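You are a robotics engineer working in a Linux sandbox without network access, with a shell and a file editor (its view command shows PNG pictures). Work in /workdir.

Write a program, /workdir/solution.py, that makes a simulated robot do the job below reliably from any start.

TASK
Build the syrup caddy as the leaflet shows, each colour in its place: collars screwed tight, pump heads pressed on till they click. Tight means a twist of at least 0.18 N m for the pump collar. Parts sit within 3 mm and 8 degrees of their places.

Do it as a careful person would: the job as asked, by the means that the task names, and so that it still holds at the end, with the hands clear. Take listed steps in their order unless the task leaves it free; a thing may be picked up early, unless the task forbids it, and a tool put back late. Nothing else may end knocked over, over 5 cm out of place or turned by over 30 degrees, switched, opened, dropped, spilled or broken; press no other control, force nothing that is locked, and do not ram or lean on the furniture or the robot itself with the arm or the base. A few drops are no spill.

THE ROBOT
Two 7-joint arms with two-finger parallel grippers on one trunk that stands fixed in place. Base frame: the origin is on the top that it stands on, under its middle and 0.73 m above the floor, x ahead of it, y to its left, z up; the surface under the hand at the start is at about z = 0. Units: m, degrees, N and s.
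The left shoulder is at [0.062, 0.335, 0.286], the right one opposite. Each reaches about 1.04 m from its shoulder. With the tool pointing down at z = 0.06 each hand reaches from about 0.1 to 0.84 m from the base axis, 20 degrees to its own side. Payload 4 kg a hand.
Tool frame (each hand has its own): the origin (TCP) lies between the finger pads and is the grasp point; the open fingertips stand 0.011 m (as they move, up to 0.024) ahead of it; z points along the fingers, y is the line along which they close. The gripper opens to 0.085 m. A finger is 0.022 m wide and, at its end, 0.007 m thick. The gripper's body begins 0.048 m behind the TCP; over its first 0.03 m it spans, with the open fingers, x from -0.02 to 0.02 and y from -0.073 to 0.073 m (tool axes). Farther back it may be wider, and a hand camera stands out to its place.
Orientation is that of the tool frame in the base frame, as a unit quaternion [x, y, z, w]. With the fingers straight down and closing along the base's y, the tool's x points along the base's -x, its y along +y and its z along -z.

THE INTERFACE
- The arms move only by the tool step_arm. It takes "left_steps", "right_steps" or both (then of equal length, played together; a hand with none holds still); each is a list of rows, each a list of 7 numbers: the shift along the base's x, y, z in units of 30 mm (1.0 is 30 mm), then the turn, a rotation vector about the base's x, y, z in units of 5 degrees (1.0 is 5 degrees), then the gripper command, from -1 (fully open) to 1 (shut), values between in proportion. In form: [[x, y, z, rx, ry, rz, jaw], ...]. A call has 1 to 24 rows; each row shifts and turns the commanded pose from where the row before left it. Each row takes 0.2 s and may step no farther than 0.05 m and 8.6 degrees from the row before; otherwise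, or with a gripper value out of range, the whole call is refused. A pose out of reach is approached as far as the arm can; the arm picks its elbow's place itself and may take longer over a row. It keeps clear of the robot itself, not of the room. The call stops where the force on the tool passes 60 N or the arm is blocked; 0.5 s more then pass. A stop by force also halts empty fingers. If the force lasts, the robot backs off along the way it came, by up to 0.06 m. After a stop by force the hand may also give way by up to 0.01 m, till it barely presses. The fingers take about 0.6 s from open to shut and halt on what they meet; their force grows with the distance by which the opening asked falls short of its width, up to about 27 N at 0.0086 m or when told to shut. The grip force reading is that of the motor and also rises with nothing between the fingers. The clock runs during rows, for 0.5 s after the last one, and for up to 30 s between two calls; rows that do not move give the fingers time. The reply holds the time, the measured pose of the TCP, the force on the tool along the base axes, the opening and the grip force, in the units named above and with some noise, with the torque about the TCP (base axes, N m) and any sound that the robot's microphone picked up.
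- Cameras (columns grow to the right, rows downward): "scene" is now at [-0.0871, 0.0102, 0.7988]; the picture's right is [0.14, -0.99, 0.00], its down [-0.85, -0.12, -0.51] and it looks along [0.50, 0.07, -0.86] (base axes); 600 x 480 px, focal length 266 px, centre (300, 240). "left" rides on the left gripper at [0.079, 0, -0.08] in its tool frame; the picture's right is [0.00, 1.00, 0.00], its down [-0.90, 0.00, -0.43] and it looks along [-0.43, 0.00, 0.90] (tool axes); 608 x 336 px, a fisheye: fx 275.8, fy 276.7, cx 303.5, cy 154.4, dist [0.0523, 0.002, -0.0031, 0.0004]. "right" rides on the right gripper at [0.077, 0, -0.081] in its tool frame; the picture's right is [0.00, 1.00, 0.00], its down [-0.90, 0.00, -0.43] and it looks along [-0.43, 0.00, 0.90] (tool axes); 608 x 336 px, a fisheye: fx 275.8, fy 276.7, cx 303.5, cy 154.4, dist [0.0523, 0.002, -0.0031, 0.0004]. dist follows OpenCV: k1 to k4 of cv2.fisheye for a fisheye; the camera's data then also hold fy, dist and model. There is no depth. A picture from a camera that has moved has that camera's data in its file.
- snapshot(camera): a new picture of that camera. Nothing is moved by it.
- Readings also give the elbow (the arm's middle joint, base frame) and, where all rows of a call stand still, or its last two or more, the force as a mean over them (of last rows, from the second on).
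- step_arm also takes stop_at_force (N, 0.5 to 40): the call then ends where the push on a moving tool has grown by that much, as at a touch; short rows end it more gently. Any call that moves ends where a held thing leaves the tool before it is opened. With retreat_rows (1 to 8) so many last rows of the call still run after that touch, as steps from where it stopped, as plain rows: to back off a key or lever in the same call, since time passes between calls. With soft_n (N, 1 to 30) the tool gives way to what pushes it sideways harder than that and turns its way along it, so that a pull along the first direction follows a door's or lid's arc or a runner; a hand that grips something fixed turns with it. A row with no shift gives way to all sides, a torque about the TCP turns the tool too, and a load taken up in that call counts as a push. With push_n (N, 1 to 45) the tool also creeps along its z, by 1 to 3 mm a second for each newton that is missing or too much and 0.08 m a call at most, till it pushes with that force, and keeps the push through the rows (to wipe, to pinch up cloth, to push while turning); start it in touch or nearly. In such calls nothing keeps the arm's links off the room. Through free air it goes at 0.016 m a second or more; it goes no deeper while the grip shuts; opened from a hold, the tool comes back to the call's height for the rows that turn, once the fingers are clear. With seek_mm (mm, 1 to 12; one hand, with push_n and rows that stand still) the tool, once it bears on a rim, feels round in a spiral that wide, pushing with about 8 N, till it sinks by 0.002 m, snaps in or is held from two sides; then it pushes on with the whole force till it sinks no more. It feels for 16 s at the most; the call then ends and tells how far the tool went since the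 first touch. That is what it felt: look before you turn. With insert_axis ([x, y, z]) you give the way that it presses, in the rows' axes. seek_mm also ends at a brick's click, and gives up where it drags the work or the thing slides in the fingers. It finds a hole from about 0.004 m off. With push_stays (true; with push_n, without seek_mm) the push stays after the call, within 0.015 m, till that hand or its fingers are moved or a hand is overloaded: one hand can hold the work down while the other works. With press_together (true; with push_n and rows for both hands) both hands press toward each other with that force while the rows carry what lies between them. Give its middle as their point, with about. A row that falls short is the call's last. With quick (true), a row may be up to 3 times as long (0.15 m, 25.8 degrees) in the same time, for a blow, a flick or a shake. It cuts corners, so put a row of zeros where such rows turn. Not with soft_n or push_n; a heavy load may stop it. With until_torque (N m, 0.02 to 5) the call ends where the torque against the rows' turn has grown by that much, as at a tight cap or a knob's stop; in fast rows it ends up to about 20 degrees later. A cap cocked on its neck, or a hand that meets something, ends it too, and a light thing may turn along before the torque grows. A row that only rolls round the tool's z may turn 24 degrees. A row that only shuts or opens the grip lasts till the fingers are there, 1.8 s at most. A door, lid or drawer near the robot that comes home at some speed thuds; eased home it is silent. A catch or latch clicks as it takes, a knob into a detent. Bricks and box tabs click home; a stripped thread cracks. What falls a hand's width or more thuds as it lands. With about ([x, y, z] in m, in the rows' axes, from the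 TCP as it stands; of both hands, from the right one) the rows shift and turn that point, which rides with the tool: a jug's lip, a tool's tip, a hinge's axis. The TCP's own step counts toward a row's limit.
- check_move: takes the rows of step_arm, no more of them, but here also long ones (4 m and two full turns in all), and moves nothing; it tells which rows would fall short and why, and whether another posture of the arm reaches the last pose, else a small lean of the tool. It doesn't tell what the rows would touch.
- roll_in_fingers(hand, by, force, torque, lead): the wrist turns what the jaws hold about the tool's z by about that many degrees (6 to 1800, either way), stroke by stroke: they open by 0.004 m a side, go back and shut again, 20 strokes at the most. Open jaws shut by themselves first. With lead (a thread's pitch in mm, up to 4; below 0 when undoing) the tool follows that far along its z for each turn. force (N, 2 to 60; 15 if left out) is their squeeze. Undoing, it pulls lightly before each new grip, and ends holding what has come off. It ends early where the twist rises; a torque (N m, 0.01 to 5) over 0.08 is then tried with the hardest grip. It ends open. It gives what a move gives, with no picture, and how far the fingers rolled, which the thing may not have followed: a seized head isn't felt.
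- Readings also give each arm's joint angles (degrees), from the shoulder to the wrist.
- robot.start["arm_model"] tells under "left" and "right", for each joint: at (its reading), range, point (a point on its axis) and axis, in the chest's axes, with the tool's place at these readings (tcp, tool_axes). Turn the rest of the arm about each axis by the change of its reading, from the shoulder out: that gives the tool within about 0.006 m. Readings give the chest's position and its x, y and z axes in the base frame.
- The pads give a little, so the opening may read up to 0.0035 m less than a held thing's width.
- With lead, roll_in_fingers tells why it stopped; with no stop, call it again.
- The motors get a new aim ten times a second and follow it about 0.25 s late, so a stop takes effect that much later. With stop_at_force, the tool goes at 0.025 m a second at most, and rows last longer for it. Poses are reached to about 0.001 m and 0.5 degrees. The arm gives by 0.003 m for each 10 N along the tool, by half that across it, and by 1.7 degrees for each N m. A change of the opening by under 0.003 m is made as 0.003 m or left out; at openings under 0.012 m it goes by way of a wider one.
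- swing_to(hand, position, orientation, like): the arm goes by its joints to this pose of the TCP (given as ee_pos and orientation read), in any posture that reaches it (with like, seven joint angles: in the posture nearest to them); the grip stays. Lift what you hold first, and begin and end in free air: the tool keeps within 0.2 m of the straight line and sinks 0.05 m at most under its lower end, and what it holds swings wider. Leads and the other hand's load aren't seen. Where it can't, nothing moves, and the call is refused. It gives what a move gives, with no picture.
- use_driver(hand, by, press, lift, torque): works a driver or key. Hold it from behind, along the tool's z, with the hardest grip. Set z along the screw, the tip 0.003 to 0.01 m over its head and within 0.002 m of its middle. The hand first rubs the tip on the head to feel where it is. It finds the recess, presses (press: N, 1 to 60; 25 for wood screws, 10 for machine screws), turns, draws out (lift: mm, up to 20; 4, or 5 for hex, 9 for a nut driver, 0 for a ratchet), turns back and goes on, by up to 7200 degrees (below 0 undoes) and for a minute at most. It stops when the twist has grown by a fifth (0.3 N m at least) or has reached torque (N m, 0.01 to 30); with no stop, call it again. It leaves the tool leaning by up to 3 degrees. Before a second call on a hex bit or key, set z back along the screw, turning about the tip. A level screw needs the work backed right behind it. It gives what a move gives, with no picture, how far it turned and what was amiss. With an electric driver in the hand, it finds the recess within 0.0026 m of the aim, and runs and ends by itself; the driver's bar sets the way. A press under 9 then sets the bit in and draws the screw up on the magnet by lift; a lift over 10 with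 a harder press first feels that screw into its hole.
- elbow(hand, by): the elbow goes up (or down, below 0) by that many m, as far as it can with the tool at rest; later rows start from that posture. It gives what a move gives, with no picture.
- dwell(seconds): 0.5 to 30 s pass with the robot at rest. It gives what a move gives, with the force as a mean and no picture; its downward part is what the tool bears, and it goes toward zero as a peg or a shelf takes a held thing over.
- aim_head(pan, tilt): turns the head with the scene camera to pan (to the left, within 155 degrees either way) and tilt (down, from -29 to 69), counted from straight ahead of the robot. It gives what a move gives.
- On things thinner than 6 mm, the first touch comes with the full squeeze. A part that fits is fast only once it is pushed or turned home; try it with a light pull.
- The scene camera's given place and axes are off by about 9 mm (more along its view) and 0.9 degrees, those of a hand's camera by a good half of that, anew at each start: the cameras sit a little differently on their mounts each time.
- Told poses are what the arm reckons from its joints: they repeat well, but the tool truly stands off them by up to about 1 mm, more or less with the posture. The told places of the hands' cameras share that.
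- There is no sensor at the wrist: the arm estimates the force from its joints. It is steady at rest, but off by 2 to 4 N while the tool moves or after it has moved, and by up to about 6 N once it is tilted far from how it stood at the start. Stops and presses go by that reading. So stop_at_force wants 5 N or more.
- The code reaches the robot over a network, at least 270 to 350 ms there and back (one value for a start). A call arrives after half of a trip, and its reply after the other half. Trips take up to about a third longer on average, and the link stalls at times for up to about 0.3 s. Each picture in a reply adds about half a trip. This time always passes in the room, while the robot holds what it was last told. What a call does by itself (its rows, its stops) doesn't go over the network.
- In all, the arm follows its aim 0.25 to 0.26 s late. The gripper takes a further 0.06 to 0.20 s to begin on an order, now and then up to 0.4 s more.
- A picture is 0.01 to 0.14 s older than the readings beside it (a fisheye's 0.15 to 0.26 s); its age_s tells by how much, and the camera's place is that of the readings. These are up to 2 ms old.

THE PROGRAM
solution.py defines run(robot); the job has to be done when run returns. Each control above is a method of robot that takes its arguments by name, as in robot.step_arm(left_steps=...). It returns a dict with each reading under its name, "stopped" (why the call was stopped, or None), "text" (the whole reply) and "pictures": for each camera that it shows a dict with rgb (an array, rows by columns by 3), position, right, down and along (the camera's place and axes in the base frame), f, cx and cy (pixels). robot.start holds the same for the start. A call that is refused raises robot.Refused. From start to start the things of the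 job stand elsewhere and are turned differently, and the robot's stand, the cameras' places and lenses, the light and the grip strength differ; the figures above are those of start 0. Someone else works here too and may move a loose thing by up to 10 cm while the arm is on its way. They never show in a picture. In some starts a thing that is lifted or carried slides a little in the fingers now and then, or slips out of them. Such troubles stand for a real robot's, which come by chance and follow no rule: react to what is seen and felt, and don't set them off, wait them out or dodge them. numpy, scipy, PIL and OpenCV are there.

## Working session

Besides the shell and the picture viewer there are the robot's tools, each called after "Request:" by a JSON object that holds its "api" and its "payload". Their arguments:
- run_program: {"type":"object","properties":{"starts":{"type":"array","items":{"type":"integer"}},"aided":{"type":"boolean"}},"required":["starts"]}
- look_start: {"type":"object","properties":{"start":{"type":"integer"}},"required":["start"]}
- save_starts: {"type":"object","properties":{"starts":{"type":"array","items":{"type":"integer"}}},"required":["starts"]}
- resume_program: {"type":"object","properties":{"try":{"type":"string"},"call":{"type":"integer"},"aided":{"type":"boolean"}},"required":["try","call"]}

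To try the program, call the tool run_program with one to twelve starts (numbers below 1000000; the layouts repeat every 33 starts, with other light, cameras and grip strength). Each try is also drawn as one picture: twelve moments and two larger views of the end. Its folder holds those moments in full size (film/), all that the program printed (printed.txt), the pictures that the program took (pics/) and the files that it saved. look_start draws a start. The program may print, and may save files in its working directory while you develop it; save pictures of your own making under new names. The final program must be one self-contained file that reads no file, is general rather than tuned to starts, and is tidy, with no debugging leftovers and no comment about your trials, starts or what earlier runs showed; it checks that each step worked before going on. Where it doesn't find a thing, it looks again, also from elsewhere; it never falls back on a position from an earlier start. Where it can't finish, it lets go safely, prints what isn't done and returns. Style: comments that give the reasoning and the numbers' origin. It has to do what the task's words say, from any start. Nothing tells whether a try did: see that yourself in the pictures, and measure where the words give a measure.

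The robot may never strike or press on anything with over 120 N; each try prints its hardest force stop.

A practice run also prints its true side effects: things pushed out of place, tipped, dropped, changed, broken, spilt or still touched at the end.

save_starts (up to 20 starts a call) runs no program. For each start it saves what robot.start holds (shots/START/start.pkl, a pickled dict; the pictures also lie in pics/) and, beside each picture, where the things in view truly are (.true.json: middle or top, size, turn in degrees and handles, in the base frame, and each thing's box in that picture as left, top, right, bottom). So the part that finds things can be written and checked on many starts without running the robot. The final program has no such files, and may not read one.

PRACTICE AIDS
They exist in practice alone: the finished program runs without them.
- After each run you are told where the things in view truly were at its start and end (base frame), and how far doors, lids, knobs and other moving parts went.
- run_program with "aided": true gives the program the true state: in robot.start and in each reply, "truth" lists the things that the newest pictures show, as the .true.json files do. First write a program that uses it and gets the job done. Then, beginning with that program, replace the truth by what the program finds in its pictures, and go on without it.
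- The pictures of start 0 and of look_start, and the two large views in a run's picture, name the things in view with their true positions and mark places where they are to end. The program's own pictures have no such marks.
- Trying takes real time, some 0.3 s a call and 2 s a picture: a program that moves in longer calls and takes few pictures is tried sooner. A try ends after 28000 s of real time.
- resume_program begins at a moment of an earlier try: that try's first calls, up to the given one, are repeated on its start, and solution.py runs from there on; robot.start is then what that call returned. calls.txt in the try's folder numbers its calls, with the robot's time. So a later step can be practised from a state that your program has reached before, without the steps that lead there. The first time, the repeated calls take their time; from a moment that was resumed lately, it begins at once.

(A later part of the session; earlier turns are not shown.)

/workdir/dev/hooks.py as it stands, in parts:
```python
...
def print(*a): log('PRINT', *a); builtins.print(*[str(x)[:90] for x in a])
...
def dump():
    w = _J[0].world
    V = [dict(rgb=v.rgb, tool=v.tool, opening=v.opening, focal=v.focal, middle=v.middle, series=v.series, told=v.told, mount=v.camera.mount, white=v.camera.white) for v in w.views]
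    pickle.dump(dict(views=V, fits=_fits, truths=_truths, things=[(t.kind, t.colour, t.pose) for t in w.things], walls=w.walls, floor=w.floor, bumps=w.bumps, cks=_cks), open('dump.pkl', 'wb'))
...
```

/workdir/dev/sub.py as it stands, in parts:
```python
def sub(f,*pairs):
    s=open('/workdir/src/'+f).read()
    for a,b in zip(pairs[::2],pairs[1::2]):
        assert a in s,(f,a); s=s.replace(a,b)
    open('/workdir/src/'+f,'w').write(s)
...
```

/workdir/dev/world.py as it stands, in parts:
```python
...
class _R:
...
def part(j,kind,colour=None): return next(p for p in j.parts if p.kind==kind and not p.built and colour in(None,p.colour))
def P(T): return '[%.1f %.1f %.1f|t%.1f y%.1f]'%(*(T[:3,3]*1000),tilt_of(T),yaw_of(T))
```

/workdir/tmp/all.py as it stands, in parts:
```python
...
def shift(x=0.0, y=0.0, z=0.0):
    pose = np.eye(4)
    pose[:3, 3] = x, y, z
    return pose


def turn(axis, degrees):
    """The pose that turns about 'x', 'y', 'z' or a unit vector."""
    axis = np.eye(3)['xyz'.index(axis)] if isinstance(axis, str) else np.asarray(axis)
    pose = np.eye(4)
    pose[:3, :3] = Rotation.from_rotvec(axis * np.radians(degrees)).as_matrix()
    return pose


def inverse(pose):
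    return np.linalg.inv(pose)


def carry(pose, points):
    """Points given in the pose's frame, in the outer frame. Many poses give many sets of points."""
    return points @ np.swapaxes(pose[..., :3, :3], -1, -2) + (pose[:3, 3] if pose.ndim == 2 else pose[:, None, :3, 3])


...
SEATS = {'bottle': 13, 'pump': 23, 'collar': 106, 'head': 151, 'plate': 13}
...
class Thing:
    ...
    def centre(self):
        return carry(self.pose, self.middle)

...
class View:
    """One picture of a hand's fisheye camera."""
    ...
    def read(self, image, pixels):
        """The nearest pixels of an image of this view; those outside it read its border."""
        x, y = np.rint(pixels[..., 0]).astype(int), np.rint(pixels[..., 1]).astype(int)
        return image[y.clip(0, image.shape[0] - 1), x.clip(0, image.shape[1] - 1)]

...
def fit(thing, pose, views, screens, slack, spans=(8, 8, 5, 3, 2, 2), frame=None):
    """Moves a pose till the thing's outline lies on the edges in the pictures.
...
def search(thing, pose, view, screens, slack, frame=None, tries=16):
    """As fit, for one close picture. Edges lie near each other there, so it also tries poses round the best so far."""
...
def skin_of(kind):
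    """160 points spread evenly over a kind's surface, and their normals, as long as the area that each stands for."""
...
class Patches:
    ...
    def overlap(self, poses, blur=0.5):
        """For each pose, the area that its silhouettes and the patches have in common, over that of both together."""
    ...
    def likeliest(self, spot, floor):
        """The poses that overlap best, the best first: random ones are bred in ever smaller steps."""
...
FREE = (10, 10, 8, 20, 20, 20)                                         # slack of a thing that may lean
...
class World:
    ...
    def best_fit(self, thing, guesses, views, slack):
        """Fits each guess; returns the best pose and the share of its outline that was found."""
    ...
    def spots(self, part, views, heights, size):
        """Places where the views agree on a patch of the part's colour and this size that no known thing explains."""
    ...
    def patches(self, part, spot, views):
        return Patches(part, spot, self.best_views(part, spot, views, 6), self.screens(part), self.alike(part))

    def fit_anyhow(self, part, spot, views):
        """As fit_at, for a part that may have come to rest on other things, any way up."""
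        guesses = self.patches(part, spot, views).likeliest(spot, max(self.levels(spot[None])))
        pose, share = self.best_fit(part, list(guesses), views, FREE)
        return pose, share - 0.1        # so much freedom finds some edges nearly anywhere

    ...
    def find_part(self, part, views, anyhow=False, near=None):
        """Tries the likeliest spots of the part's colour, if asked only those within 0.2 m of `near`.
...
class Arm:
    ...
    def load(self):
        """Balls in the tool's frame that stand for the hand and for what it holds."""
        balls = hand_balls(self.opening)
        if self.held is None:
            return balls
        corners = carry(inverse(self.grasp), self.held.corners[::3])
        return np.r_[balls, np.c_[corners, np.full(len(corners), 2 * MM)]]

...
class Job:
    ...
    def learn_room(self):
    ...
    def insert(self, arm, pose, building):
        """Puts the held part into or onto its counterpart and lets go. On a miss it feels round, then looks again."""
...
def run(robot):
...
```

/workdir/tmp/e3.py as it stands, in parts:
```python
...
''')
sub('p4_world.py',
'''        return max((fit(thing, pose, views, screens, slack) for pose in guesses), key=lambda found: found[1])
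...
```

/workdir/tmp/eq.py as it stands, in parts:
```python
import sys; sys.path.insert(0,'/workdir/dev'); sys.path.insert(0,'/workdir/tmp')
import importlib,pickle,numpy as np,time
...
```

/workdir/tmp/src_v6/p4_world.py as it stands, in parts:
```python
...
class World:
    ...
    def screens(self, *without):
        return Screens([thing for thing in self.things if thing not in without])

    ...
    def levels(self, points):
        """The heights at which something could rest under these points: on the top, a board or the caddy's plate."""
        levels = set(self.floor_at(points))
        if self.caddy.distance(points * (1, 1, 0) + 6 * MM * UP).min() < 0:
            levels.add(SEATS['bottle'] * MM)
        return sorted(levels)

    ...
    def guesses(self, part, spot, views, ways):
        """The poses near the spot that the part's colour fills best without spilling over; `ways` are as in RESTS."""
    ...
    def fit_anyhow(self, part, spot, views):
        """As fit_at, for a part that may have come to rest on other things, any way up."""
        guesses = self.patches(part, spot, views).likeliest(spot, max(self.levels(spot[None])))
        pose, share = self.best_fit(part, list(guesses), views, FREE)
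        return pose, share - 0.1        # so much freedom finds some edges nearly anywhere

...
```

```bash
cd /workdir; cat src/p5_arm.py; cat dev/hooks.py
```

```text
# ---------------------------------------------------------------------------------------- the arms

MIDDLE = np.array([0.36, 0, 0.36])      # in the air between the arms, where both are at ease


class Chain:
    """An arm's kinematics, in radians. Its joints turn about z and y by turns when it points straight up."""

    def __init__(self, model, chest):
        self.at = np.radians(model['at'])
        self.limits = np.radians(model['range']).T
        self.points, self.axes = carry(chest, np.array(model['point'])), unit(np.array(model['axis']) @ chest[:3, :3].T)
        tool = shift(*model['tcp'])
        tool[:3, :3] = Rotation.from_matrix(np.transpose(model['tool_axes'])).as_matrix()
        self.tool = chest @ tool
        (self.raised,), (points,), (axes,) = self.forward(np.zeros((1, 7)))
        self.shoulder, self.signs = points[1], np.rint(axes.sum(1))
        self.lengths = np.diff(np.r_[points[1::2, 2], self.raised[2, 3]])      # upper arm, forearm, wrist to TCP

    def forward(self, joints):
        """For rows of joint angles: the tool's poses, and a point on each joint's axis with that axis."""
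        pose, points, axes = np.tile(np.eye(4), (len(joints), 1, 1)), [], []
        for point, axis, angles in zip(self.points, self.axes, (joints - self.at).T):
            points.append(pose[:, :3, :3] @ point + pose[:, :3, 3])
            axes.append(pose[:, :3, :3] @ axis)
            pose[:, :3, :3] = pose[:, :3, :3] @ Rotation.from_rotvec(angles[:, None] * axis).as_matrix()
            pose[:, :3, 3] = points[-1] - pose[:, :3, :3] @ point
        return pose @ self.tool, np.stack(points, 1), np.stack(axes, 1)

    def solve(self, tools):
        """Joint angles for tool poses, with the elbow on top, and by how many degrees they stay within their range."""
        upper, fore, hand = self.lengths
        x, y, z = (tools[:, :3, 3] - hand * tools[:, :3, 2] - self.shoulder).T
        bend = np.arccos(np.clip((x * x + y * y + z * z - upper ** 2 - fore ** 2) / (2 * upper * fore), -1, 1))
        pan = np.arctan2(y, x)
        lift = np.arctan2(np.hypot(x, y), z) - np.arctan2(fore * np.sin(bend), upper + fore * np.cos(bend))
        forearm = Rotation.from_euler('ZY', np.c_[pan, lift + bend]).as_matrix()
        wrist = np.swapaxes(forearm, 1, 2) @ tools[:, :3, :3] @ self.raised[:3, :3].T
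        way = np.where(wrist[:, 0, 2] < -0.4 * np.abs(wrist[:, 1, 2]), -1, 1)   # keeps the forearm's roll small
        joints = self.signs * np.c_[pan, lift, 0 * pan, bend, np.arctan2(way * wrist[:, 1, 2], way * wrist[:, 0, 2]),
                                    way * np.arccos(wrist[:, 2, 2].clip(-1, 1)),
                                    np.arctan2(way * wrist[:, 2, 1], -way * wrist[:, 2, 0])]
        for _ in range(4):      # the links' small sideways offsets are left to Newton's method
            reached, points, axes = self.forward(joints)
            error = np.c_[tools[:, :3, 3] - reached[:, :3, 3],
                          cross(reached[:, :3, :3].swapaxes(1, 2), tools[:, :3, :3].swapaxes(1, 2)).sum(1) / 2]
            rates = np.concatenate([cross(axes, reached[:, None, :3, 3] - points), axes], 2)
            rates[:, 2] = 0
            damped = rates.swapaxes(1, 2) @ rates + 1e-5 * np.eye(6)
            joints = joints + (rates @ np.linalg.solve(damped, error[..., None]))[..., 0]
        # The robot shifts its elbow when a joint nears an end; a straight wrist or elbow makes it swing too.
        room = np.c_[joints - self.limits[0], self.limits[1] - joints, np.abs(joints[:, [3, 5]]) - 0.15].min(1)
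        return joints, np.where(norm(error) < MM, np.degrees(room), -90)

    def balls(self, joints):
        """The tool's poses, and balls that fill the arm from the middle of the upper arm to the hand."""
        tools, points, _ = self.forward(joints)
        knots = [points[:, 2], points[:, 3], points[:, 5], tools[:, :3, 3] - 0.18 * tools[:, :3, 2]]
        links = [np.linspace(a, b, count, axis=1) for a, b, count in zip(knots, knots[1:], (4, 8, 4))]
        centres = np.concatenate(links, 1)
        return tools, np.concatenate([centres, np.full((*centres.shape[:2], 1), 0.05)], 2)


def carry_balls(poses, balls):
    radii = np.broadcast_to(balls[..., 3:], (len(poses), balls.shape[-2], 1))
    return np.concatenate([carry(poses, balls[..., :3]), radii], 2)


def rod(start, end, width):
    """An obstacle in the shape of a round bar; the width is in mm."""
    return Thing('robot', pose=shift(*start) @ inverse(resting(end - start)),
                 shape=[Prism(-width / 2, norm(end - start) / MM + width / 2, width)])


class Arm:
    """One arm with its hand and camera, and the calls that move it."""

    def __init__(self, name, robot, readings, world):
        self.name, self.robot, self.readings, self.world = name, robot, readings, world
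        chest = shift(*readings['chest position'])
        chest[:3, :3] = np.transpose(readings['chest axes'])
        self.chain = Chain(readings['arm_model'][name], chest)
        self.side = np.sign(self.chain.shoulder[1])
        self.park = tool_pose(0.35, 0.31 * self.side, 0.66, 180, -35)  # so high that the other arm can work under it
        self.parked = self.outline(self.chain.solve(self.park[None])[0][0])
        self.camera = Camera()
        self.other = None
        self.random = np.random.default_rng(0)
        self.jaw = -1.0
        self.held = self.grasp = self.width = None      # the part in the hand, the tool's pose in its frame, its width
        self.mishaps = 0                                # how often something went wrong with this grasp

    @property
    def tool(self):
        pose = shift(*self.readings[f'{self.name}_ee_pos'])
        pose[:3, :3] = Rotation.from_quat(self.readings[f'{self.name}_orientation']).as_matrix()
        return pose

    @property
    def joints(self):
        return np.radians(self.readings[f'{self.name}_joint angles'])

    @property
    def opening(self):
        return self.readings[f'{self.name}_grip_width']

    def outline(self, joints):
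        """The arm and hand in a posture, as obstacles for the other arm."""
        (tool,), (points,), _ = self.chain.forward(joints[None])
        hand = Thing('robot', pose=tool, shape=[Prism(-90, 24, 44, 150), Prism(-180, -75, 160, 100, x=20)])
        knots = [points[1], points[3], points[5], tool[:3, 3] - 0.18 * tool[:3, 2]]
        return [rod(a, b, 105) for a, b in zip(knots, knots[1:])] + [hand]

    def load(self):
        """Balls in the tool's frame that stand for the hand and for what it holds."""
        balls = hand_balls(self.opening)
        if self.held is None:
            return balls
        corners = carry(inverse(self.grasp), self.held.corners[::3])
        return np.r_[balls, np.c_[corners, np.full(len(corners), 2 * MM)]]

    def call(self, control, **arguments):
        """Runs a control and keeps its readings. Raises if the part in the hand got lost meanwhile."""
        try:
            reply = getattr(self.robot, control)(**arguments)
        except self.robot.Refused as refusal:
            raise Barred(f'{control} was refused: {refusal}') from None
        self.readings.update(reply)
        if self.held is not None:
            part = self.held
            part.pose = self.tool @ inverse(self.grasp)
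            if self.opening < 0.15 * self.width or 'left the' in (reply['stopped'] or ''):
                self.held, part.sure, part.since = None, False, len(self.world.views)
                part.pose = moved(part.pose, -carry(part.pose, part.corners)[:, 2].min() * UP)      # it has fallen
                raise Trouble(f'the {part} slipped out of the fingers')
            if self.opening < self.width - 5 * MM:
                self.width = self.opening
                raise Trouble(f'the {part} slid to a narrower place in the fingers')
        return reply

    def rows(self, target, step):
        start = self.tool
        move = target[:3, 3] - start[:3, 3]
        spin = Rotation.from_matrix(target[:3, :3] @ start[:3, :3].T).as_rotvec(degrees=True)
        count = int(max(norm(move) / step, norm(spin) / 6)) + 1
        return [np.r_[move / count / 0.03, spin / count / 5, self.jaw].tolist()] * count

    def line(self, target, step=0.04, **options):
        """Moves the tool in a straight line, `step` a row. Returns the last reply."""
        rows = self.rows(target, step)
        for first in range(0, len(rows), 24):
            reply = self.call('step_arm', **{f'{self.name}_steps': rows[first:first + 24]}, **options)
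            if reply['stopped']:
                break
        return reply

    def go(self, target, within=0.5 * MM, **options):
        """A straight move that has to arrive. Rows count from the last aim, so a second try takes out what is left."""
        for _ in range(3):
            off = target - self.tool
            if norm(off[:3, 3]) < within and np.abs(off).max() < max(0.006, 5 * within):    # 0.006 is 0.35 degrees
                return
            stopped = self.line(target, **options)['stopped']
            if stopped:
                raise Trouble(f'the {self.name} hand was stopped: {stopped}')
        if norm(target[:3, 3] - self.tool[:3, 3]) > within + 2 * MM:
            raise Barred(f"the {self.name} hand doesn't get to its place")

    def grip(self, opening):
        self.jaw = float(np.clip(1 - 2 * opening / 0.085, -1, 1))
        self.call('step_arm', **{f'{self.name}_steps': [[0, 0, 0, 0, 0, 0, self.jaw]]})

    def make_ready(self, opening):
        """Sets the fingers for the next grasp. Before they narrow, they are lifted from whatever they let go."""
        if opening < self.opening - 2 * MM:
            self.rise()
        self.grip(opening)

    def feel_in(self, force, spiral):
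        """Feels in a spiral so many mm wide for the hole that the held part has missed, and pushes it in."""
        return self.call('step_arm', **{f'{self.name}_steps': [[0, 0, 0, 0, 0, 0, self.jaw]] * 2},
                         push_n=force, seek_mm=spiral, insert_axis=[0, 0, -1])

    def swing(self, joints):
        (tool,), _, _ = self.chain.forward(joints[None])
        stopped = self.call('swing_to', hand=self.name, position=tool[:3, 3].tolist(), like=np.degrees(joints).tolist(),
                            orientation=Rotation.from_matrix(tool[:3, :3]).as_quat().tolist())['stopped']
        if stopped:
            raise Trouble(f'the {self.name} arm was stopped: {stopped}')

    def sweep(self, start, end, obstacles):
        """How far the arm and its load keep from everything along a swing; nothing where the tool would sag."""
        joints = np.linspace(start, end, int(np.degrees(np.abs(end - start).max()) / 3) + 3)
        tools, links = self.chain.balls(joints)
        sag = min(tools[0, 2, 3], tools[-1, 2, 3]) - tools[:, 2, 3].min()
        gaps = self.world.clearance(np.concatenate([links, carry_balls(tools, self.load())], 1), obstacles)
        return gaps if sag < 0.04 else gaps - 1

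    def travel(self, target):
        """Swings the tool to a pose in free air, by way of another posture if the direct way is barred.

        The way keeps 20 mm from everything, 10 mm if there is no other, or at least nearly as far as its two ends are.
        """
        (end,), (room,) = self.chain.solve(target[None])
        if room < 0 or self.world.clearance(self.chain.balls(end[None])[1], [])[0] < 0:
            raise Barred(f"the {self.name} arm can't reach there")
        if np.degrees(np.abs(end - self.joints).max()) < 1:
            return
        obstacles = [thing for thing in self.world.things if thing is not self.held]
        obstacles += self.other.outline(self.other.joints)
        refusals = 0
        for margin, spread in itertools.product((0.02, 0.01), np.r_[0, np.linspace(0.1, 0.8, 200)]):
            legs = [end]
            if spread:
                via = (self.joints + end) / 2 + spread * self.random.normal(size=7) * (1, 0.7, 0, 0.7, 0.3, 0.5, 1)
                legs.insert(0, via.clip(self.chain.limits[0] + 0.1, self.chain.limits[1] - 0.1))
                (tool,), _, _ = self.chain.forward(legs[0][None])
                if (self.raised(tool) - tool)[2, 3] > 5 * MM:       # down there, a lost part may be in the way
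                    continue
            gaps = np.concatenate([self.sweep(a, b, obstacles) for a, b in zip([self.joints] + legs, legs)])
            if gaps.min() > max(-0.5, min(margin, gaps[0] - 2 * MM, gaps[-1] - 2 * MM)):
                try:
                    for joints in legs:
                        self.swing(joints)
                    return
                except Barred:
                    refusals += 1
                    if refusals > 4:
                        raise
        raise Barred(f'no free way for the {self.name} arm')

    def raised(self, tools, balls=None):
        """The tool's poses lifted till the hand and its load pass over all that stands on the top."""
        balls = carry_balls(tools.reshape(-1, 4, 4), self.load() if balls is None else balls)
        lift = (self.world.skyline(self.held) - (balls[..., 2] - balls[..., 3]).min(1)).clip(0)
        return moved(tools, np.outer(lift, UP).reshape(tools.shape[:-2] + (3,)))

    def rise(self, step=0.04):
        """Lifts the hand over everything. Where the robot's own body bars the way, it also moves toward the middle."""
        try:
            self.go(self.raised(self.tool), within=10 * MM, step=step)
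        except Barred:
            aside = 0.05 * unit((MIDDLE - self.tool[:3, 3]) * (1, 1, 0))
            self.go(moved(self.raised(self.tool), aside), within=10 * MM, step=0.006, stop_at_force=12)

    def rest(self):
        if np.abs(self.tool - self.park).max() > 0.03:
            self.rise()
            self.travel(self.park)

    def look(self):
        """Takes a picture. A fisheye's picture is up to 0.26 s old, less than the pause that ends each move."""
        picture = self.robot.snapshot(camera=self.name)['pictures'][self.name]
        view = View(len(self.world.views), picture, self.camera, self.tool, self.opening)
        self.world.views.append(view)
        return view


# ---- development hooks (not part of the final program) ----
import builtins, pickle, time, traceback, sys, os
cv2.setNumThreads(1)
_log = open('log.txt', 'w'); _J = []; _truths = []; _truth = {}
def log(*a): builtins.print('%6.1f %5.0f' % (_J[0].arms[0].readings['time'] if _J else 0, time.process_time()), *a, file=_log, flush=True)
def print(*a): log('PRINT', *a); builtins.print(*[str(x)[:90] for x in a])
def P(T): return '[%.1f %.1f %.1f|t%.1f y%.1f]' % (*(T[:3, 3] * 1000), tilt_of(T), yaw_of(T))
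def _f(x):
    if isinstance(x, np.ndarray): return P(x) if x.shape == (4, 4) else str(np.round(x, 4)) if x.size < 8 else '<arr>'
    if isinstance(x, dict): return ' | '.join(l for l in x.get('text', '').split('\n') if not l.startswith(('left_', 'right_', 'time', 'chest', 'head pan')))[:330]
    if isinstance(x, Arm): return x.name
    if isinstance(x, Thing): return str(x)
    if isinstance(x, View): return 'v%d' % x.number
    if isinstance(x, Grasp): return 'G%s' % (x.style,)
    if isinstance(x, (tuple, list)): return '(' + ' '.join(_f(y) for y in x[:6]) + ')'
    if isinstance(x, float): return '%.4g' % x
    return str(x)
def _wrap(cls, name, after=None, enter=False):
    old = getattr(cls, name)
    def new(self, *a, **k):
        if enter: log('>', name, _f(a))
        try: r = old(self, *a, **k)
        except Trouble as e: log('!', name, _f(a), e); raise
        if not enter or after: log('=', name, _f(a), '->', _f(r), after(self, r, *a) if after else '')
        return r
    setattr(cls, name, new)
_NAMES = {'bottle': 'bottle', 'pump': 'syrup pump', 'collar': 'collar', 'head': 'pump head', 'plate': 'name plate', 'caddy': 'caddy'}
def _err(t):
    c = [x for x in _truth.get('t') or [] if _NAMES[t.kind] in x['name'] and (t.kind not in ('bottle', 'plate') or t.colour in x['name'])]
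    if t.pose is None: return 'none'
    if not c: return P(t.pose)
    m = carry(t.pose, np.array([.013, 0, .0115])) if t.kind == 'head' else t.centre
    x = min(c, key=lambda x: norm(m - x['centre']))
    return '%s ERR%s true t%s y%s' % (P(t.pose), ((m - x['centre']) * 1000).round(1), x['tilt'], x['yaw'])
_call = Arm.call; _n = [0]
def call(self, control, **k):
    try: return _call(self, control, **k)
    finally:
        r = self.readings; h = self.name; _n[0] += 1
        log('  ', _n[0], control, h[0], {a: (len(b) if 'steps' in a else b) for a, b in k.items() if a not in ('hand', 'position', 'orientation', 'like')}, P(self.tool), 'F', r[h + '_contact_force'], 'w', r[h + '_grip_width'],
            'q', np.round(r[h + '_joint angles']).astype(int).tolist(), r.get('stopped') or '', *[(a, r.pop(a)) for a in ('heard', 'fingers rolled', 'strokes') if a in r])
Arm.call = call
class _Spy:
    def __init__(s, r): s._r = r
    def __getattr__(s, a): return getattr(s._r, a)
    def snapshot(s, **k):
        r = s._r.snapshot(**k); _n[0] += 1; t = r.get('truth'); _truth['t'] = t['things'] if isinstance(t, dict) else t; _truths.append(_truth['t']); return r
_fit = fit
def fit(thing, pose, views, *a, **k):
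    r = _fit(thing, pose, views, *a, **k)
    if len(views) == 1 and not _quiet and sys._getframe(1).f_code.co_name in ('confirm', 'measure_held', 'measure_seat', 'check', 'tighten', 'review'): _note('fit', thing, views[0], pose, r, a[1:])
    return r
def _note(w, thing, v, pose, r, a): log('    ' + w, thing, _f(v), P(pose), '->', P(r[0]), 'share %.2f' % r[1]); _fits.append((v.number, thing.kind, thing.colour, pose, r[0], r[1], a))
_search = search; _quiet = []
def search(thing, pose, view, *a):
    _quiet.append(1); r = _search(thing, pose, view, *a); _quiet.pop()
    if len(a) < 4: _note('search', thing, view, pose, r, a[1:])
    return r
_fits = []
_wrap(Job, 'recognise', lambda s, r, t, *_: _err(t)); _wrap(Job, 'confirm', lambda s, r, t, v: _err(t))
_wrap(Job, 'measure_held', lambda s, r, a: _err(a.held) + ' inhand ' + P(inverse(a.grasp))); _wrap(Job, 'measure_seat', lambda s, r, p, v: 'caddy ' + _err(s.world.caddy))
_wrap(Job, 'lower', lambda s, r, a, p, *_: 'high %.1f' % ((a.held.pose - p)[2, 3] * 1000)); _wrap(Arm, 'feel_in', lambda s, r, *_: ''); _wrap(Planner, 'to_pick'); _wrap(Planner, 'to_go_on'); _wrap(Job, 'check', lambda s, r, p, v: _err(p))
for _m in ('find', 'look_at', 'survey', 'build_in', 'set_down', 'hand_over', 'tighten', 'insert', 'press_head', 'get_rid', 'review', 'aim_spout'): _wrap(Job, _m, enter=True)
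_init = Job.__init__
def init(self, robot): _init(self, robot); _J.append(self)
Job.__init__ = init
_cks = []
def _state(j):
    w = j.world
    T = [(t.kind, t.colour, t.pose, None if t.kind in SHAPES else [p.__dict__ for p in t.shape], t.seat, t.built, t.fast, t.sure, t.since, j.parts.index(t) if t in j.parts else -1) for t in w.things]
    return dict(call=_n[0], time=j.arms[0].readings['time'], things=T, walls=w.walls, order=w.order, n=len(w.views), jaws=[a.jaw for a in j.arms],
                readings={k: v for k, v in j.arms[0].readings.items() if k not in ('pictures', 'truth')})
_bi = Job.build_in
def build_in(self, part):
    if all(a.held is None for a in self.arms): _cks.append(_state(self)); log('CK', len(_cks) - 1, 'call', _n[0])
    return _bi(self, part)
Job.build_in = build_in
def restore(j, D, k):
    c = D['cks'][k]; w = j.world; w.things[:] = []; parts = {}
    for kind, colour, pose, shape, seat, built, fast, sure, since, i in c['things']:
        if shape:
            prisms = [Prism.__new__(Prism) for _ in shape]
            for p, d in zip(prisms, shape): p.__dict__ = d
        t = Thing(kind, colour, pose, prisms if shape else None, seat, built, fast, sure, since); w.things.append(t)
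        if i >= 0: parts[i] = t
        if kind in ('caddy', 'leaflet'): setattr(w, kind, t)
    j.parts = [parts[i] for i in sorted(parts)]; w.walls, w.order, w.floor, w.bumps = c['walls'], c['order'], D['floor'], D['bumps']
    j.arms[0].readings.update(c['readings']); _n[0] = c['call']
    for a, jaw, d in zip(j.arms, c['jaws'], (D['views'][0], D['views'][len(SURVEY)])): a.jaw, a.camera.mount, a.camera.white = jaw, d['mount'], d['white']
    for i, d in enumerate(D['views'][:c['n']]):
        v = View.__new__(View); v.__dict__.update({k: d[k] for k in ('rgb', 'tool', 'opening', 'focal', 'middle', 'series', 'told')}, number=i, _clear=None, _masks={})
        v.camera = j.arms[not np.array_equal(d['mount'], j.arms[0].camera.mount)].camera; w.views.append(v); _truths.append(D['truths'][i])
RESUME = None
def dump():
    w = _J[0].world
    V = [dict(rgb=v.rgb, tool=v.tool, opening=v.opening, focal=v.focal, middle=v.middle, series=v.series, told=v.told, mount=v.camera.mount, white=v.camera.white) for v in w.views]
    pickle.dump(dict(views=V, fits=_fits, truths=_truths, things=[(t.kind, t.colour, t.pose) for t in w.things], walls=w.walls, floor=w.floor, bumps=w.bumps, cks=_cks), open('dump.pkl', 'wb'))
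_run = run
def run(robot):
    spy = _Spy(robot)
    if RESUME:
        D = pickle.load(open('/workdir/runs/%s/dump.pkl' % RESUME[0], 'rb')); spy.start = D['cks'][RESUME[1]]['readings']
        Job.learn_room = lambda j: restore(j, D, RESUME[1])
    try: _run(spy)
    except Exception: log(traceback.format_exc()); builtins.print('CRASH', traceback.format_exc()[-300:])
    finally: log('end'); dump()
_wrap(Job, 'sticks')
```

```bash
cd /workdir; cat > dev/raw.py <<'E'
"""rebuild views and world from a run's saved pictures (unaided runs have no dump)"""
from world import *
from world import _R
import json
def raw_job(run):
    n=int(run.split('start')[1]); r=_R(); r.start=pickle.load(open('/workdir/shots/%d/start.pkl'%(n%33),'rb'))
    j=Job(r); w=j.world
    mount=shift(0.078,0,-0.08); mount[:3,:3]=Rotation.from_matrix(np.c_[[0,1,0],[-.9,0,-.43],[-.43,0,.9]]).as_matrix()
    pics=[p for p in sorted(glob.glob(f'/workdir/runs/{run}/pics/*.png')) if '/000_' not in p]
    calls=[int(l.split()[0]) for l in open(f'/workdir/runs/{run}/calls.txt') if 'snapshot' in l]
    V=[]
    for i,p in enumerate(pics):
        d=json.load(open(p[:-3]+'json')); d['rgb']=np.ascontiguousarray(cv2.imread(p)[...,::-1]); d['dist']=np.array(d['dist'])
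        v=View(i,d,j.arms['right' in p].camera,None,0.085); v.tool=v.told@inverse(mount); v.call=calls[i]; V.append(v)
    w.views=V[:18]
    j.survey=lambda arm,aside=0:[v for v in w.views if v.camera is arm.camera]
    j.learn_room()
    return j,V
E
cat > tmp/t1.py <<'E'
import sys; sys.path.insert(0,'/workdir/dev')
from raw import *
j,V=raw_job('022_start161'); w=j.world
for p in j.parts[:3]: print(p,P(p.pose),p.sure,p.centre.round(4))
m=part(j,'bottle','mango'); w.things.remove(m)
true=shift(.431,.186,.053)@turn('x',44)@turn('z',1)@shift(*-m.middle)
for n in (18,21,24,33,36,45,48,51):
    views=V[:n]
    t=time.time(); a=w.find_part(m,views,True); t=time.time()-t
    spot=np.array([.431,.186,.04])
    b=w.fit_anyhow(m,spot,views); c=w.best_fit(m,[true],views,FREE)
    print(n,P(a[0]),'%.2f'%a[1],'| anyhow',P(b[0]),'%.2f'%b[1],'| from truth',P(c[0]),'%.2f'%c[1],'ov',w.patches(m,spot,views).overlap(np.array([a[0],b[0],c[0]])).round(2),'%.1fs'%t, w.spots(m,views,(0.03,0.05),0.07)[:3].round(3).tolist())
pickle.dump((j.world,j.parts,V),open('/workdir/tmp/w161.pkl','wb'))
E
OMP_NUM_THREADS=1 python3 tmp/t1.py
```

```text
lime bottle [441.6 331.2 9.7|t0.2 y53.8] True [0.4415 0.3311 0.0627]
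mango bottle [430.3 169.4 0.0|t0.1 y-10.8] False [0.4302 0.1693 0.053 ]
ginger bottle [316.6 494.5 0.4|t0.2 y11.3] True [0.3164 0.4945 0.0534]
18 [431.4 168.4 72.9|t136.1 y-179.2] 0.36 | anyhow [431.4 168.4 72.9|t136.1 y-179.2] 0.36 | from truth [431.5 221.6 17.4|t44.4 y0.6] 0.70 ov [0.74 0.74 0.71] 6.7s [[0.44, 0.19, 0.04]]
21 [431.3 221.7 17.8|t44.5 y-179.3] 0.58 | anyhow [431.3 221.7 17.8|t44.5 y-179.3] 0.58 | from truth [431.3 221.7 17.8|t44.5 y0.6] 0.68 ov [0.62 0.62 0.65] 6.9s [[0.435, 0.195, 0.04]]
24 [431.4 168.6 71.8|t135.6 y-179.7] 0.30 | anyhow [431.4 168.6 71.9|t135.6 y-179.7] 0.30 | from truth [431.0 221.9 17.4|t44.5 y0.4] 0.61 ov [0.68 0.67 0.62] 7.9s [[0.435, 0.195, 0.04]]
33 [431.3 168.6 71.9|t135.6 y-179.7] 0.29 | anyhow [431.3 168.6 71.8|t135.6 y-179.7] 0.29 | from truth [431.0 221.9 17.4|t44.5 y0.4] 0.61 ov [0.67 0.68 0.62] 7.2s [[0.435, 0.195, 0.04]]
36 [430.9 168.5 71.3|t135.3 y-179.8] 0.25 | anyhow [430.9 168.5 71.3|t135.3 y-179.8] 0.25 | from truth [431.0 221.9 17.2|t44.4 y0.4] 0.61 ov [0.69 0.69 0.63] 6.5s [[0.435, 0.195, 0.04]]
45 [430.9 168.5 71.3|t135.3 y-179.8] 0.25 | anyhow [430.9 168.5 71.3|t135.3 y-179.8] 0.25 | from truth [431.0 221.9 17.2|t44.4 y0.4] 0.61 ov [0.69 0.69 0.63] 9.5s [[0.435, 0.2, 0.04]]
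48 [430.6 176.6 0.3|t0.0 y-0.8] 0.16 | anyhow [431.6 168.6 71.4|t135.5 y-179.5] 0.28 | from truth [431.0 222.0 17.1|t44.4 y0.4] 0.61 ov [0.44 0.68 0.63] 9.9s [[0.435, 0.2, 0.04]]
51 [427.1 190.8 -0.3|t13.0 y4.8] 0.22 | anyhow [429.0 158.5 62.1|t122.2 y-179.5] 0.12 | from truth [431.0 221.8 17.5|t44.5 y0.6] 0.62 ov [0.54 0.66 0.64] 10.1s [[0.435, 0.2, 0.04]]
```

```bash
cd /workdir; cat dev/sub.py; python3 - <<'E'
import sys; sys.path.insert(0,'dev')
from sub import sub
sub('p4_world.py','''        guesses = self.patches(part, spot, views).likeliest(spot, max(self.levels(spot[None])))
        pose, share = self.best_fit(part, list(guesses), views, FREE)
''','''        guesses = list(self.patches(part, spot, views).likeliest(spot, max(self.levels(spot[None]))))
        # Patches of colour hardly tell a part's ends apart, but its edges do: so it is also tried end for end.
        bulk = shift(*skin_of(part.kind)[0].mean(0))
        guesses += [guesses[0] @ bulk @ turn(axis, 180) @ inverse(bulk) for axis in 'xy']
        pose, share = self.best_fit(part, guesses, views, FREE)
''')
E
cat > tmp/t1.py <<'E'
import sys; sys.path.insert(0,'/workdir/dev')
from raw import *
w,parts,V=pickle.load(open('/workdir/tmp/w161.pkl','rb'))
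m=parts[1]
for k in SEATS: print(k,skin_of(k)[0].mean(0).round(4))
for n in (18,21,24,33,36,45,48,51):
    views=V[:n]
    t=time.time(); a=w.find_part(m,views,True); t=time.time()-t
    print(n,P(a[0]),'%.2f'%a[1],'%.1fs'%t)
E
OMP_NUM_THREADS=1 python3 tmp/t1.py
```

```text
def sub(f,*pairs):
    s=open('/workdir/src/'+f).read()
    for a,b in zip(pairs[::2],pairs[1::2]):
        assert a in s,(f,a); s=s.replace(a,b)
    open('/workdir/src/'+f,'w').write(s)
def between(f,a,b,new):
    s=open('/workdir/src/'+f).read(); i=s.index(a); j=s.index(b,i+1) if b else len(s)
    open('/workdir/src/'+f,'w').write(s[:i]+new+s[j:])
bottle [-0.0007  0.0004  0.0471]
pump [-0.0001  0.      0.081 ]
collar [ 0.0001 -0.0001  0.0105]
head [ 0.0055 -0.      0.0135]
plate [ 0.0003 -0.0001  0.018 ]
18 [431.4 168.4 72.9|t136.1 y-179.2] 0.36 6.7s
21 [431.3 221.7 17.8|t44.5 y-179.3] 0.58 5.3s
24 [431.1 221.9 17.5|t44.5 y-179.5] 0.52 5.3s
33 [431.1 221.9 17.4|t44.4 y-179.5] 0.52 5.8s
36 [431.0 222.0 17.0|t44.5 y-179.8] 0.52 5.5s
45 [431.0 222.0 17.0|t44.5 y-179.8] 0.52 5.6s
48 [431.0 222.0 17.1|t44.4 y-179.6] 0.52 6.2s
51 [427.1 190.8 -0.3|t13.0 y4.8] 0.22 5.9s
```

```bash
cd /workdir; python3 - <<'E'
import sys; sys.path.insert(0,'dev')
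from sub import sub
sub('p4_world.py','''        bulk = shift(*skin_of(part.kind)[0].mean(0))
''','''        bulk = shift(*max(part.shape, key=lambda prism: prism.half.prod()).middle)
''')
E
OMP_NUM_THREADS=1 python3 tmp/t1.py | tail -8; cat src/p0_geometry.py | sed -n 1,140p
```

```text
18 [431.4 168.4 72.9|t136.1 y-179.2] 0.36 5.0s
21 [431.3 221.7 17.8|t44.5 y-179.3] 0.58 4.3s
24 [431.1 221.9 17.5|t44.5 y-179.5] 0.53 4.5s
33 [431.1 221.9 17.4|t44.4 y-179.5] 0.52 5.2s
36 [431.0 222.0 17.0|t44.5 y-179.8] 0.52 4.8s
45 [430.9 168.5 71.3|t135.3 y-179.8] 0.25 5.2s
48 [430.6 176.6 0.3|t0.0 y-0.8] 0.16 5.1s
51 [427.1 190.8 -0.3|t13.0 y4.8] 0.22 5.1s
"""Builds the syrup caddy in the leaflet's order: bottles, pumps, collars, heads, name plates.

The hand cameras survey the top and are calibrated on those same pictures. Each part is found by
fitting its outline to several pictures. One planner moves every part: it tries grasps with both arms
against a model of the room, and sets a part down or hands it over where no single grasp will do.
Lengths are in metres and angles in degrees unless a name or a comment says otherwise.
"""
import contextlib
import functools
import itertools
from dataclasses import dataclass, field

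import cv2
import numpy as np
from scipy import ndimage
from scipy.optimize import least_squares
from scipy.spatial.transform import Rotation

MM = 0.001
UP = np.array([0.0, 0.0, 1.0])


class Trouble(Exception):
    """A step didn't work; the caller looks again and tries anew."""


class Barred(Trouble):
    """An arm finds no way to its aim, or ends short of it without touching anything."""


class NoWay(Trouble):
    """No grasp gets a part to its place as things stand."""


# ---------------------------------------------------------------------------------------- geometry

def shift(x=0.0, y=0.0, z=0.0):
    pose = np.eye(4)
    pose[:3, 3] = x, y, z
    return pose


def turn(axis, degrees):
    """The pose that turns about 'x', 'y', 'z' or a unit vector."""
    axis = np.eye(3)['xyz'.index(axis)] if isinstance(axis, str) else np.asarray(axis)
    pose = np.eye(4)
    pose[:3, :3] = Rotation.from_rotvec(axis * np.radians(degrees)).as_matrix()
    return pose


def inverse(pose):
    return np.linalg.inv(pose)


def carry(pose, points):
    """Points given in the pose's frame, in the outer frame. Many poses give many sets of points."""
    return points @ np.swapaxes(pose[..., :3, :3], -1, -2) + (pose[:3, 3] if pose.ndim == 2 else pose[:, None, :3, 3])


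def moved(pose, by):
    """The pose (or poses) shifted along the outer frame's axes."""
    pose = pose.copy()
    pose[..., :3, 3] += by
    return pose


def norm(vectors):
    return np.sqrt(np.einsum('...i,...i', vectors, vectors))


def unit(vectors):
    return vectors / np.maximum(norm(vectors), 1e-12)[..., None]


def cross(a, b):
    """As np.cross, but several times quicker on small arrays."""
    return a[..., [1, 2, 0]] * b[..., [2, 0, 1]] - a[..., [2, 0, 1]] * b[..., [1, 2, 0]]


def angle_between(a, b):
    return np.degrees(np.arccos(np.clip(np.sum(unit(a) * unit(b), -1), -1, 1)))


def tilt_of(pose):
    return angle_between(pose[..., :3, 2], UP)


def yaw_of(pose):
    return np.degrees(np.arctan2(pose[1, 0], pose[0, 0]))


def upright(pose):
    return shift(*pose[:3, 3]) @ turn('z', yaw_of(pose))


def grid(*axes):
    return np.stack(np.meshgrid(*axes, indexing='ij'), -1)


def tool_pose(x, y, z, yaw=0.0, pitch=0.0):
    """Fingers down. At yaw 0 the camera is on the robot's side; pitch swings the fingertips away from it."""
    return shift(x, y, z) @ turn('z', yaw) @ turn('y', 180 - pitch)


class Prism:
    """An upright prism with rounded corners: a box, a cylinder or anything between. Given in mm.

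    `top` is the (width, depth, corner radius) of the upper face where it differs from the lower one.
    """

    def __init__(self, z0, z1, width, depth=None, radius=None, x=0.0, y=0.0, top=None):
        section = (width, width, width / 2) if depth is None else (width, depth, radius or 0.0)
        rings = [self._ring(*face, z) for face, z in ((section, z0), (top or section, z1))]
        self.corners = (np.concatenate(rings) + (x, y, 0)) * MM
        width, depth, radius = np.mean([section, top or section], 0)
        self.middle = np.array([x, y, (z0 + z1) / 2]) * MM
        self.half = np.array([width, depth, z1 - z0]) / 2 * MM
        self.radius = radius * MM

    @staticmethod
    def _ring(width, depth, radius, z):
        steps = 1 if radius == 0 else 4 if radius < 9 else 8
        angles = (np.arange(4 * steps) + 0.5) * np.pi / 2 / steps
        spokes = np.c_[np.cos(angles), np.sin(angles)]
        ring = np.sign(spokes) * (width / 2 - radius, depth / 2 - radius) + radius * spokes
        return np.c_[ring, np.full(len(ring), z)]

    def distance(self, points):
        """Signed distance of points in the prism's own frame; below zero inside."""
        beyond = np.abs(points - self.middle) - self.half
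        a, b, up = beyond[..., 0] + self.radius, beyond[..., 1] + self.radius, beyond[..., 2]
        side = np.hypot(np.maximum(a, 0), np.maximum(b, 0)) + np.minimum(np.maximum(a, b), 0) - self.radius
        return np.hypot(np.maximum(side, 0), np.maximum(up, 0)) + np.minimum(np.maximum(side, up), 0)


def apart(a, b):
    """The distance and the angle between two poses."""
    return norm(a[:3, 3] - b[:3, 3]), np.degrees(Rotation.from_matrix(a[:3, :3].T @ b[:3, :3]).magnitude())
```

```bash
cd /workdir; cat > tmp/t2.py <<'E'
import sys; sys.path.insert(0,'/workdir/dev')
from raw import *
w,parts,V=pickle.load(open('/workdir/tmp/w161.pkl','rb'))
m=parts[1]
for n in (18,45,48,51):
    views=V[:n]
    spot=w.spots(m,views,(0.03,0.05),0.07)[0]
    pa=w.patches(m,spot,views)
    G=pa.likeliest(spot,max(w.levels(spot[None])))
    print(n,spot,w.levels(spot[None]),[P(g) for g in G[:8]],pa.overlap(G).round(2))
    pose,share=w.best_fit(m,list(G),views,FREE); print('  ',P(pose),share)
    bulk=shift(*m.shape[0].middle)
    pose,share=w.best_fit(m,[pose@bulk@turn('x',180)@inverse(bulk)],views,FREE); print('  ',P(pose),share,pa.overlap(pose[None]))
E
OMP_NUM_THREADS=1 python3 tmp/t2.py
```

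```text
18 [0.44 0.19 0.04] [np.float64(0.0)] ['[423.5 228.6 54.3|t115.0 y14.4]', '[425.5 229.7 53.1|t112.9 y8.8]', '[436.8 158.7 68.5|t129.1 y-162.4]', '[432.6 162.9 74.4|t134.0 y-167.7]', '[421.6 228.6 59.0|t115.8 y14.2]', '[433.1 160.1 67.1|t127.0 y-170.7]', '[434.3 161.3 71.6|t129.9 y175.8]', '[421.2 220.3 74.0|t131.2 y19.4]'] [0.75 0.74 0.74 0.73 0.73 0.73 0.72 0.72]
   [431.4 168.4 72.9|t136.1 y-179.2] 0.4618403094668171
   [431.5 221.6 17.4|t44.4 y-179.4] 0.6971659440169216 [0.65377272]
45 [0.435 0.2   0.04 ] [np.float64(0.0)] ['[426.4 158.3 69.0|t128.0 y166.9]', '[427.0 156.7 67.3|t126.3 y168.8]', '[428.2 159.8 71.1|t129.6 y-178.7]', '[428.9 159.7 71.0|t129.5 y172.5]', '[428.0 160.7 69.8|t129.6 y-174.6]', '[427.6 161.7 71.6|t130.0 y174.1]', '[422.4 155.3 67.8|t126.4 y163.2]', '[432.6 161.7 69.1|t129.8 y-162.4]'] [0.7  0.7  0.7  0.69 0.68 0.68 0.68 0.68]
   [430.9 168.5 71.3|t135.3 y-179.8] 0.3523200104683349
   [431.0 221.9 17.2|t44.4 y-179.6] 0.6130157915542431 [0.61591248]
48 [0.435 0.2   0.04 ] [np.float64(0.0)] ['[425.6 156.3 66.7|t125.1 y166.4]', '[422.8 149.2 59.3|t118.1 y170.9]', '[423.6 150.4 49.6|t110.3 y-102.1]', '[429.0 150.3 56.5|t116.8 y-177.5]', '[424.8 148.9 57.4|t114.9 y-87.2]', '[425.1 154.2 65.9|t125.0 y164.0]', '[418.6 146.1 44.5|t107.5 y166.8]', '[421.7 144.2 46.9|t109.8 y-179.3]'] [0.72 0.7  0.71 0.7  0.71 0.71 0.7  0.7 ]
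   [429.6 160.7 64.4|t125.7 y-180.0] 0.24441814695807298
   [431.0 222.0 17.1|t44.4 y-179.6] 0.6156516624744728 [0.62527413]
51 [0.435 0.2   0.04 ] [np.float64(0.0)] ['[423.3 148.0 60.9|t121.0 y164.0]', '[421.9 144.6 55.6|t117.0 y162.6]', '[424.6 154.4 70.2|t128.7 y165.5]', '[402.6 138.6 35.6|t98.6 y158.5]', '[422.8 142.3 54.6|t115.4 y-176.5]', '[417.2 144.3 48.8|t110.6 y172.0]', '[409.9 139.3 36.9|t102.1 y168.5]', '[412.5 142.6 48.2|t110.1 y162.3]'] [0.73 0.73 0.73 0.73 0.73 0.73 0.72 0.72]
   [427.9 160.5 74.2|t130.6 y174.1] 0.20907385573371431
   [431.0 221.8 17.5|t44.5 y-179.5] 0.6189430688026283 [0.62091272]
```

```bash
cd /workdir; python3 - <<'E'
import sys; sys.path.insert(0,'dev')
from sub import sub
sub('p4_world.py','''        guesses = list(self.patches(part, spot, views).likeliest(spot, max(self.levels(spot[None]))))
''','''        guesses = self.patches(part, spot, views).likeliest(spot, max(self.levels(spot[None])))
        pose, _ = self.best_fit(part, list(guesses), views, FREE)
''','''        guesses += [guesses[0] @ bulk @ turn(axis, 180) @ inverse(bulk) for axis in 'xy']
        pose, share = self.best_fit(part, guesses, views, FREE)
''','''        pose, share = self.best_fit(part, [pose, pose @ bulk @ turn('x', 180) @ inverse(bulk)], views, FREE)
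''')
E
OMP_NUM_THREADS=1 python3 tmp/t1.py | tail -8
cat > tmp/t3.py <<'E'
import sys,re,glob,collections,numpy as np
S=collections.defaultdict(list)
for f in sorted(glob.glob('/workdir/runs/0[12][0189]_start*/log.txt')):
    L=open(f).read().split('\n')
    for i,l in enumerate(L):
        if '= check (' in l:
            k=re.search(r'check \(\w+ (\w+)',l).group(1); m=re.search(r'share ([\d.]+)',L[i-1])
            if m: S[k].append((float(m.group(1)),f.split('/')[3]))
for k,v in S.items():
    v.sort(); print(k,len(v),v[:5],np.percentile([x for x,_ in v],[5,50]))
E
python3 tmp/t3.py
cat > tmp/t4.py <<'E'
import sys; sys.path.insert(0,'/workdir/dev')
from raw import *
w,parts,V=pickle.load(open('/workdir/tmp/w161.pkl','rb'))
for p,c in ((parts[0],204),(parts[2],128)):
    v=next(v for v in V if v.call==c); v.opening=.068
    pose=w.caddy.pose@p.seat
    r=fit(p,pose,[v],w.screens(p),(2,2,1,2,2,6),(5,3,2,2)); print(P(pose),P(r[0]),r[1],w.patches(p,carry(pose,p.middle),[v]).overlap(r[0][None]))
    r=search(p,pose,v,w.screens(p),(5,5,10,10,10,6)); print(P(r[0]),r[1])
E
OMP_NUM_THREADS=1 python3 tmp/t4.py
```

```text
18 [431.5 221.6 17.4|t44.4 y-179.4] 0.60 5.0s
21 [431.2 221.7 17.8|t44.5 y-179.3] 0.58 4.7s
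24 [431.1 221.9 17.5|t44.5 y-179.5] 0.53 4.8s
33 [431.1 221.9 17.4|t44.4 y-179.5] 0.52 5.0s
36 [431.0 222.0 17.0|t44.5 y-179.8] 0.52 5.0s
45 [431.0 222.0 17.0|t44.5 y-179.8] 0.52 5.1s
48 [431.0 222.0 17.1|t44.4 y-179.6] 0.52 5.3s
51 [431.0 221.8 17.5|t44.5 y-179.5] 0.52 5.8s
bottle 109 [(0.5, '020_start145'), (0.51, '020_start169'), (0.52, '019_start135'), (0.53, '019_start140'), (0.54, '019_start143')] [0.558 0.66 ]
pump 101 [(0.5, '019_start134'), (0.53, '018_start84'), (0.53, '019_start141'), (0.56, '021_start146'), (0.57, '019_start138')] [0.57 0.73]
collar 201 [(0.39, '018_start108'), (0.41, '018_start71'), (0.41, '020_start148'), (0.42, '019_start132'), (0.43, '018_start41')] [0.47 0.57]
head 205 [(0.32, '019_start134'), (0.34, '020_start144'), (0.36, '018_start68'), (0.36, '019_start135'), (0.36, '020_start152')] [0.42 0.63]
plate 100 [(0.62, '018_start84'), (0.65, '018_start83'), (0.67, '019_start134'), (0.68, '019_start141'), (0.69, '020_start152')] [0.709 0.79 ]
[411.0 129.6 12.8|t0.1 y-91.1] [411.0 129.8 12.9|t0.3 y-90.4] 0.08097419390598663 [0.35467988]
[420.0 141.6 27.8|t19.2 y-81.9] 0.2567978611662169
[407.7 -46.4 12.5|t0.1 y-91.1] [410.0 -46.8 12.8|t0.6 y-92.0] 0.6158400791092622 [0.55045585]
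[410.1 -45.1 12.3|t0.7 y-89.5] 0.6346873781725416
```

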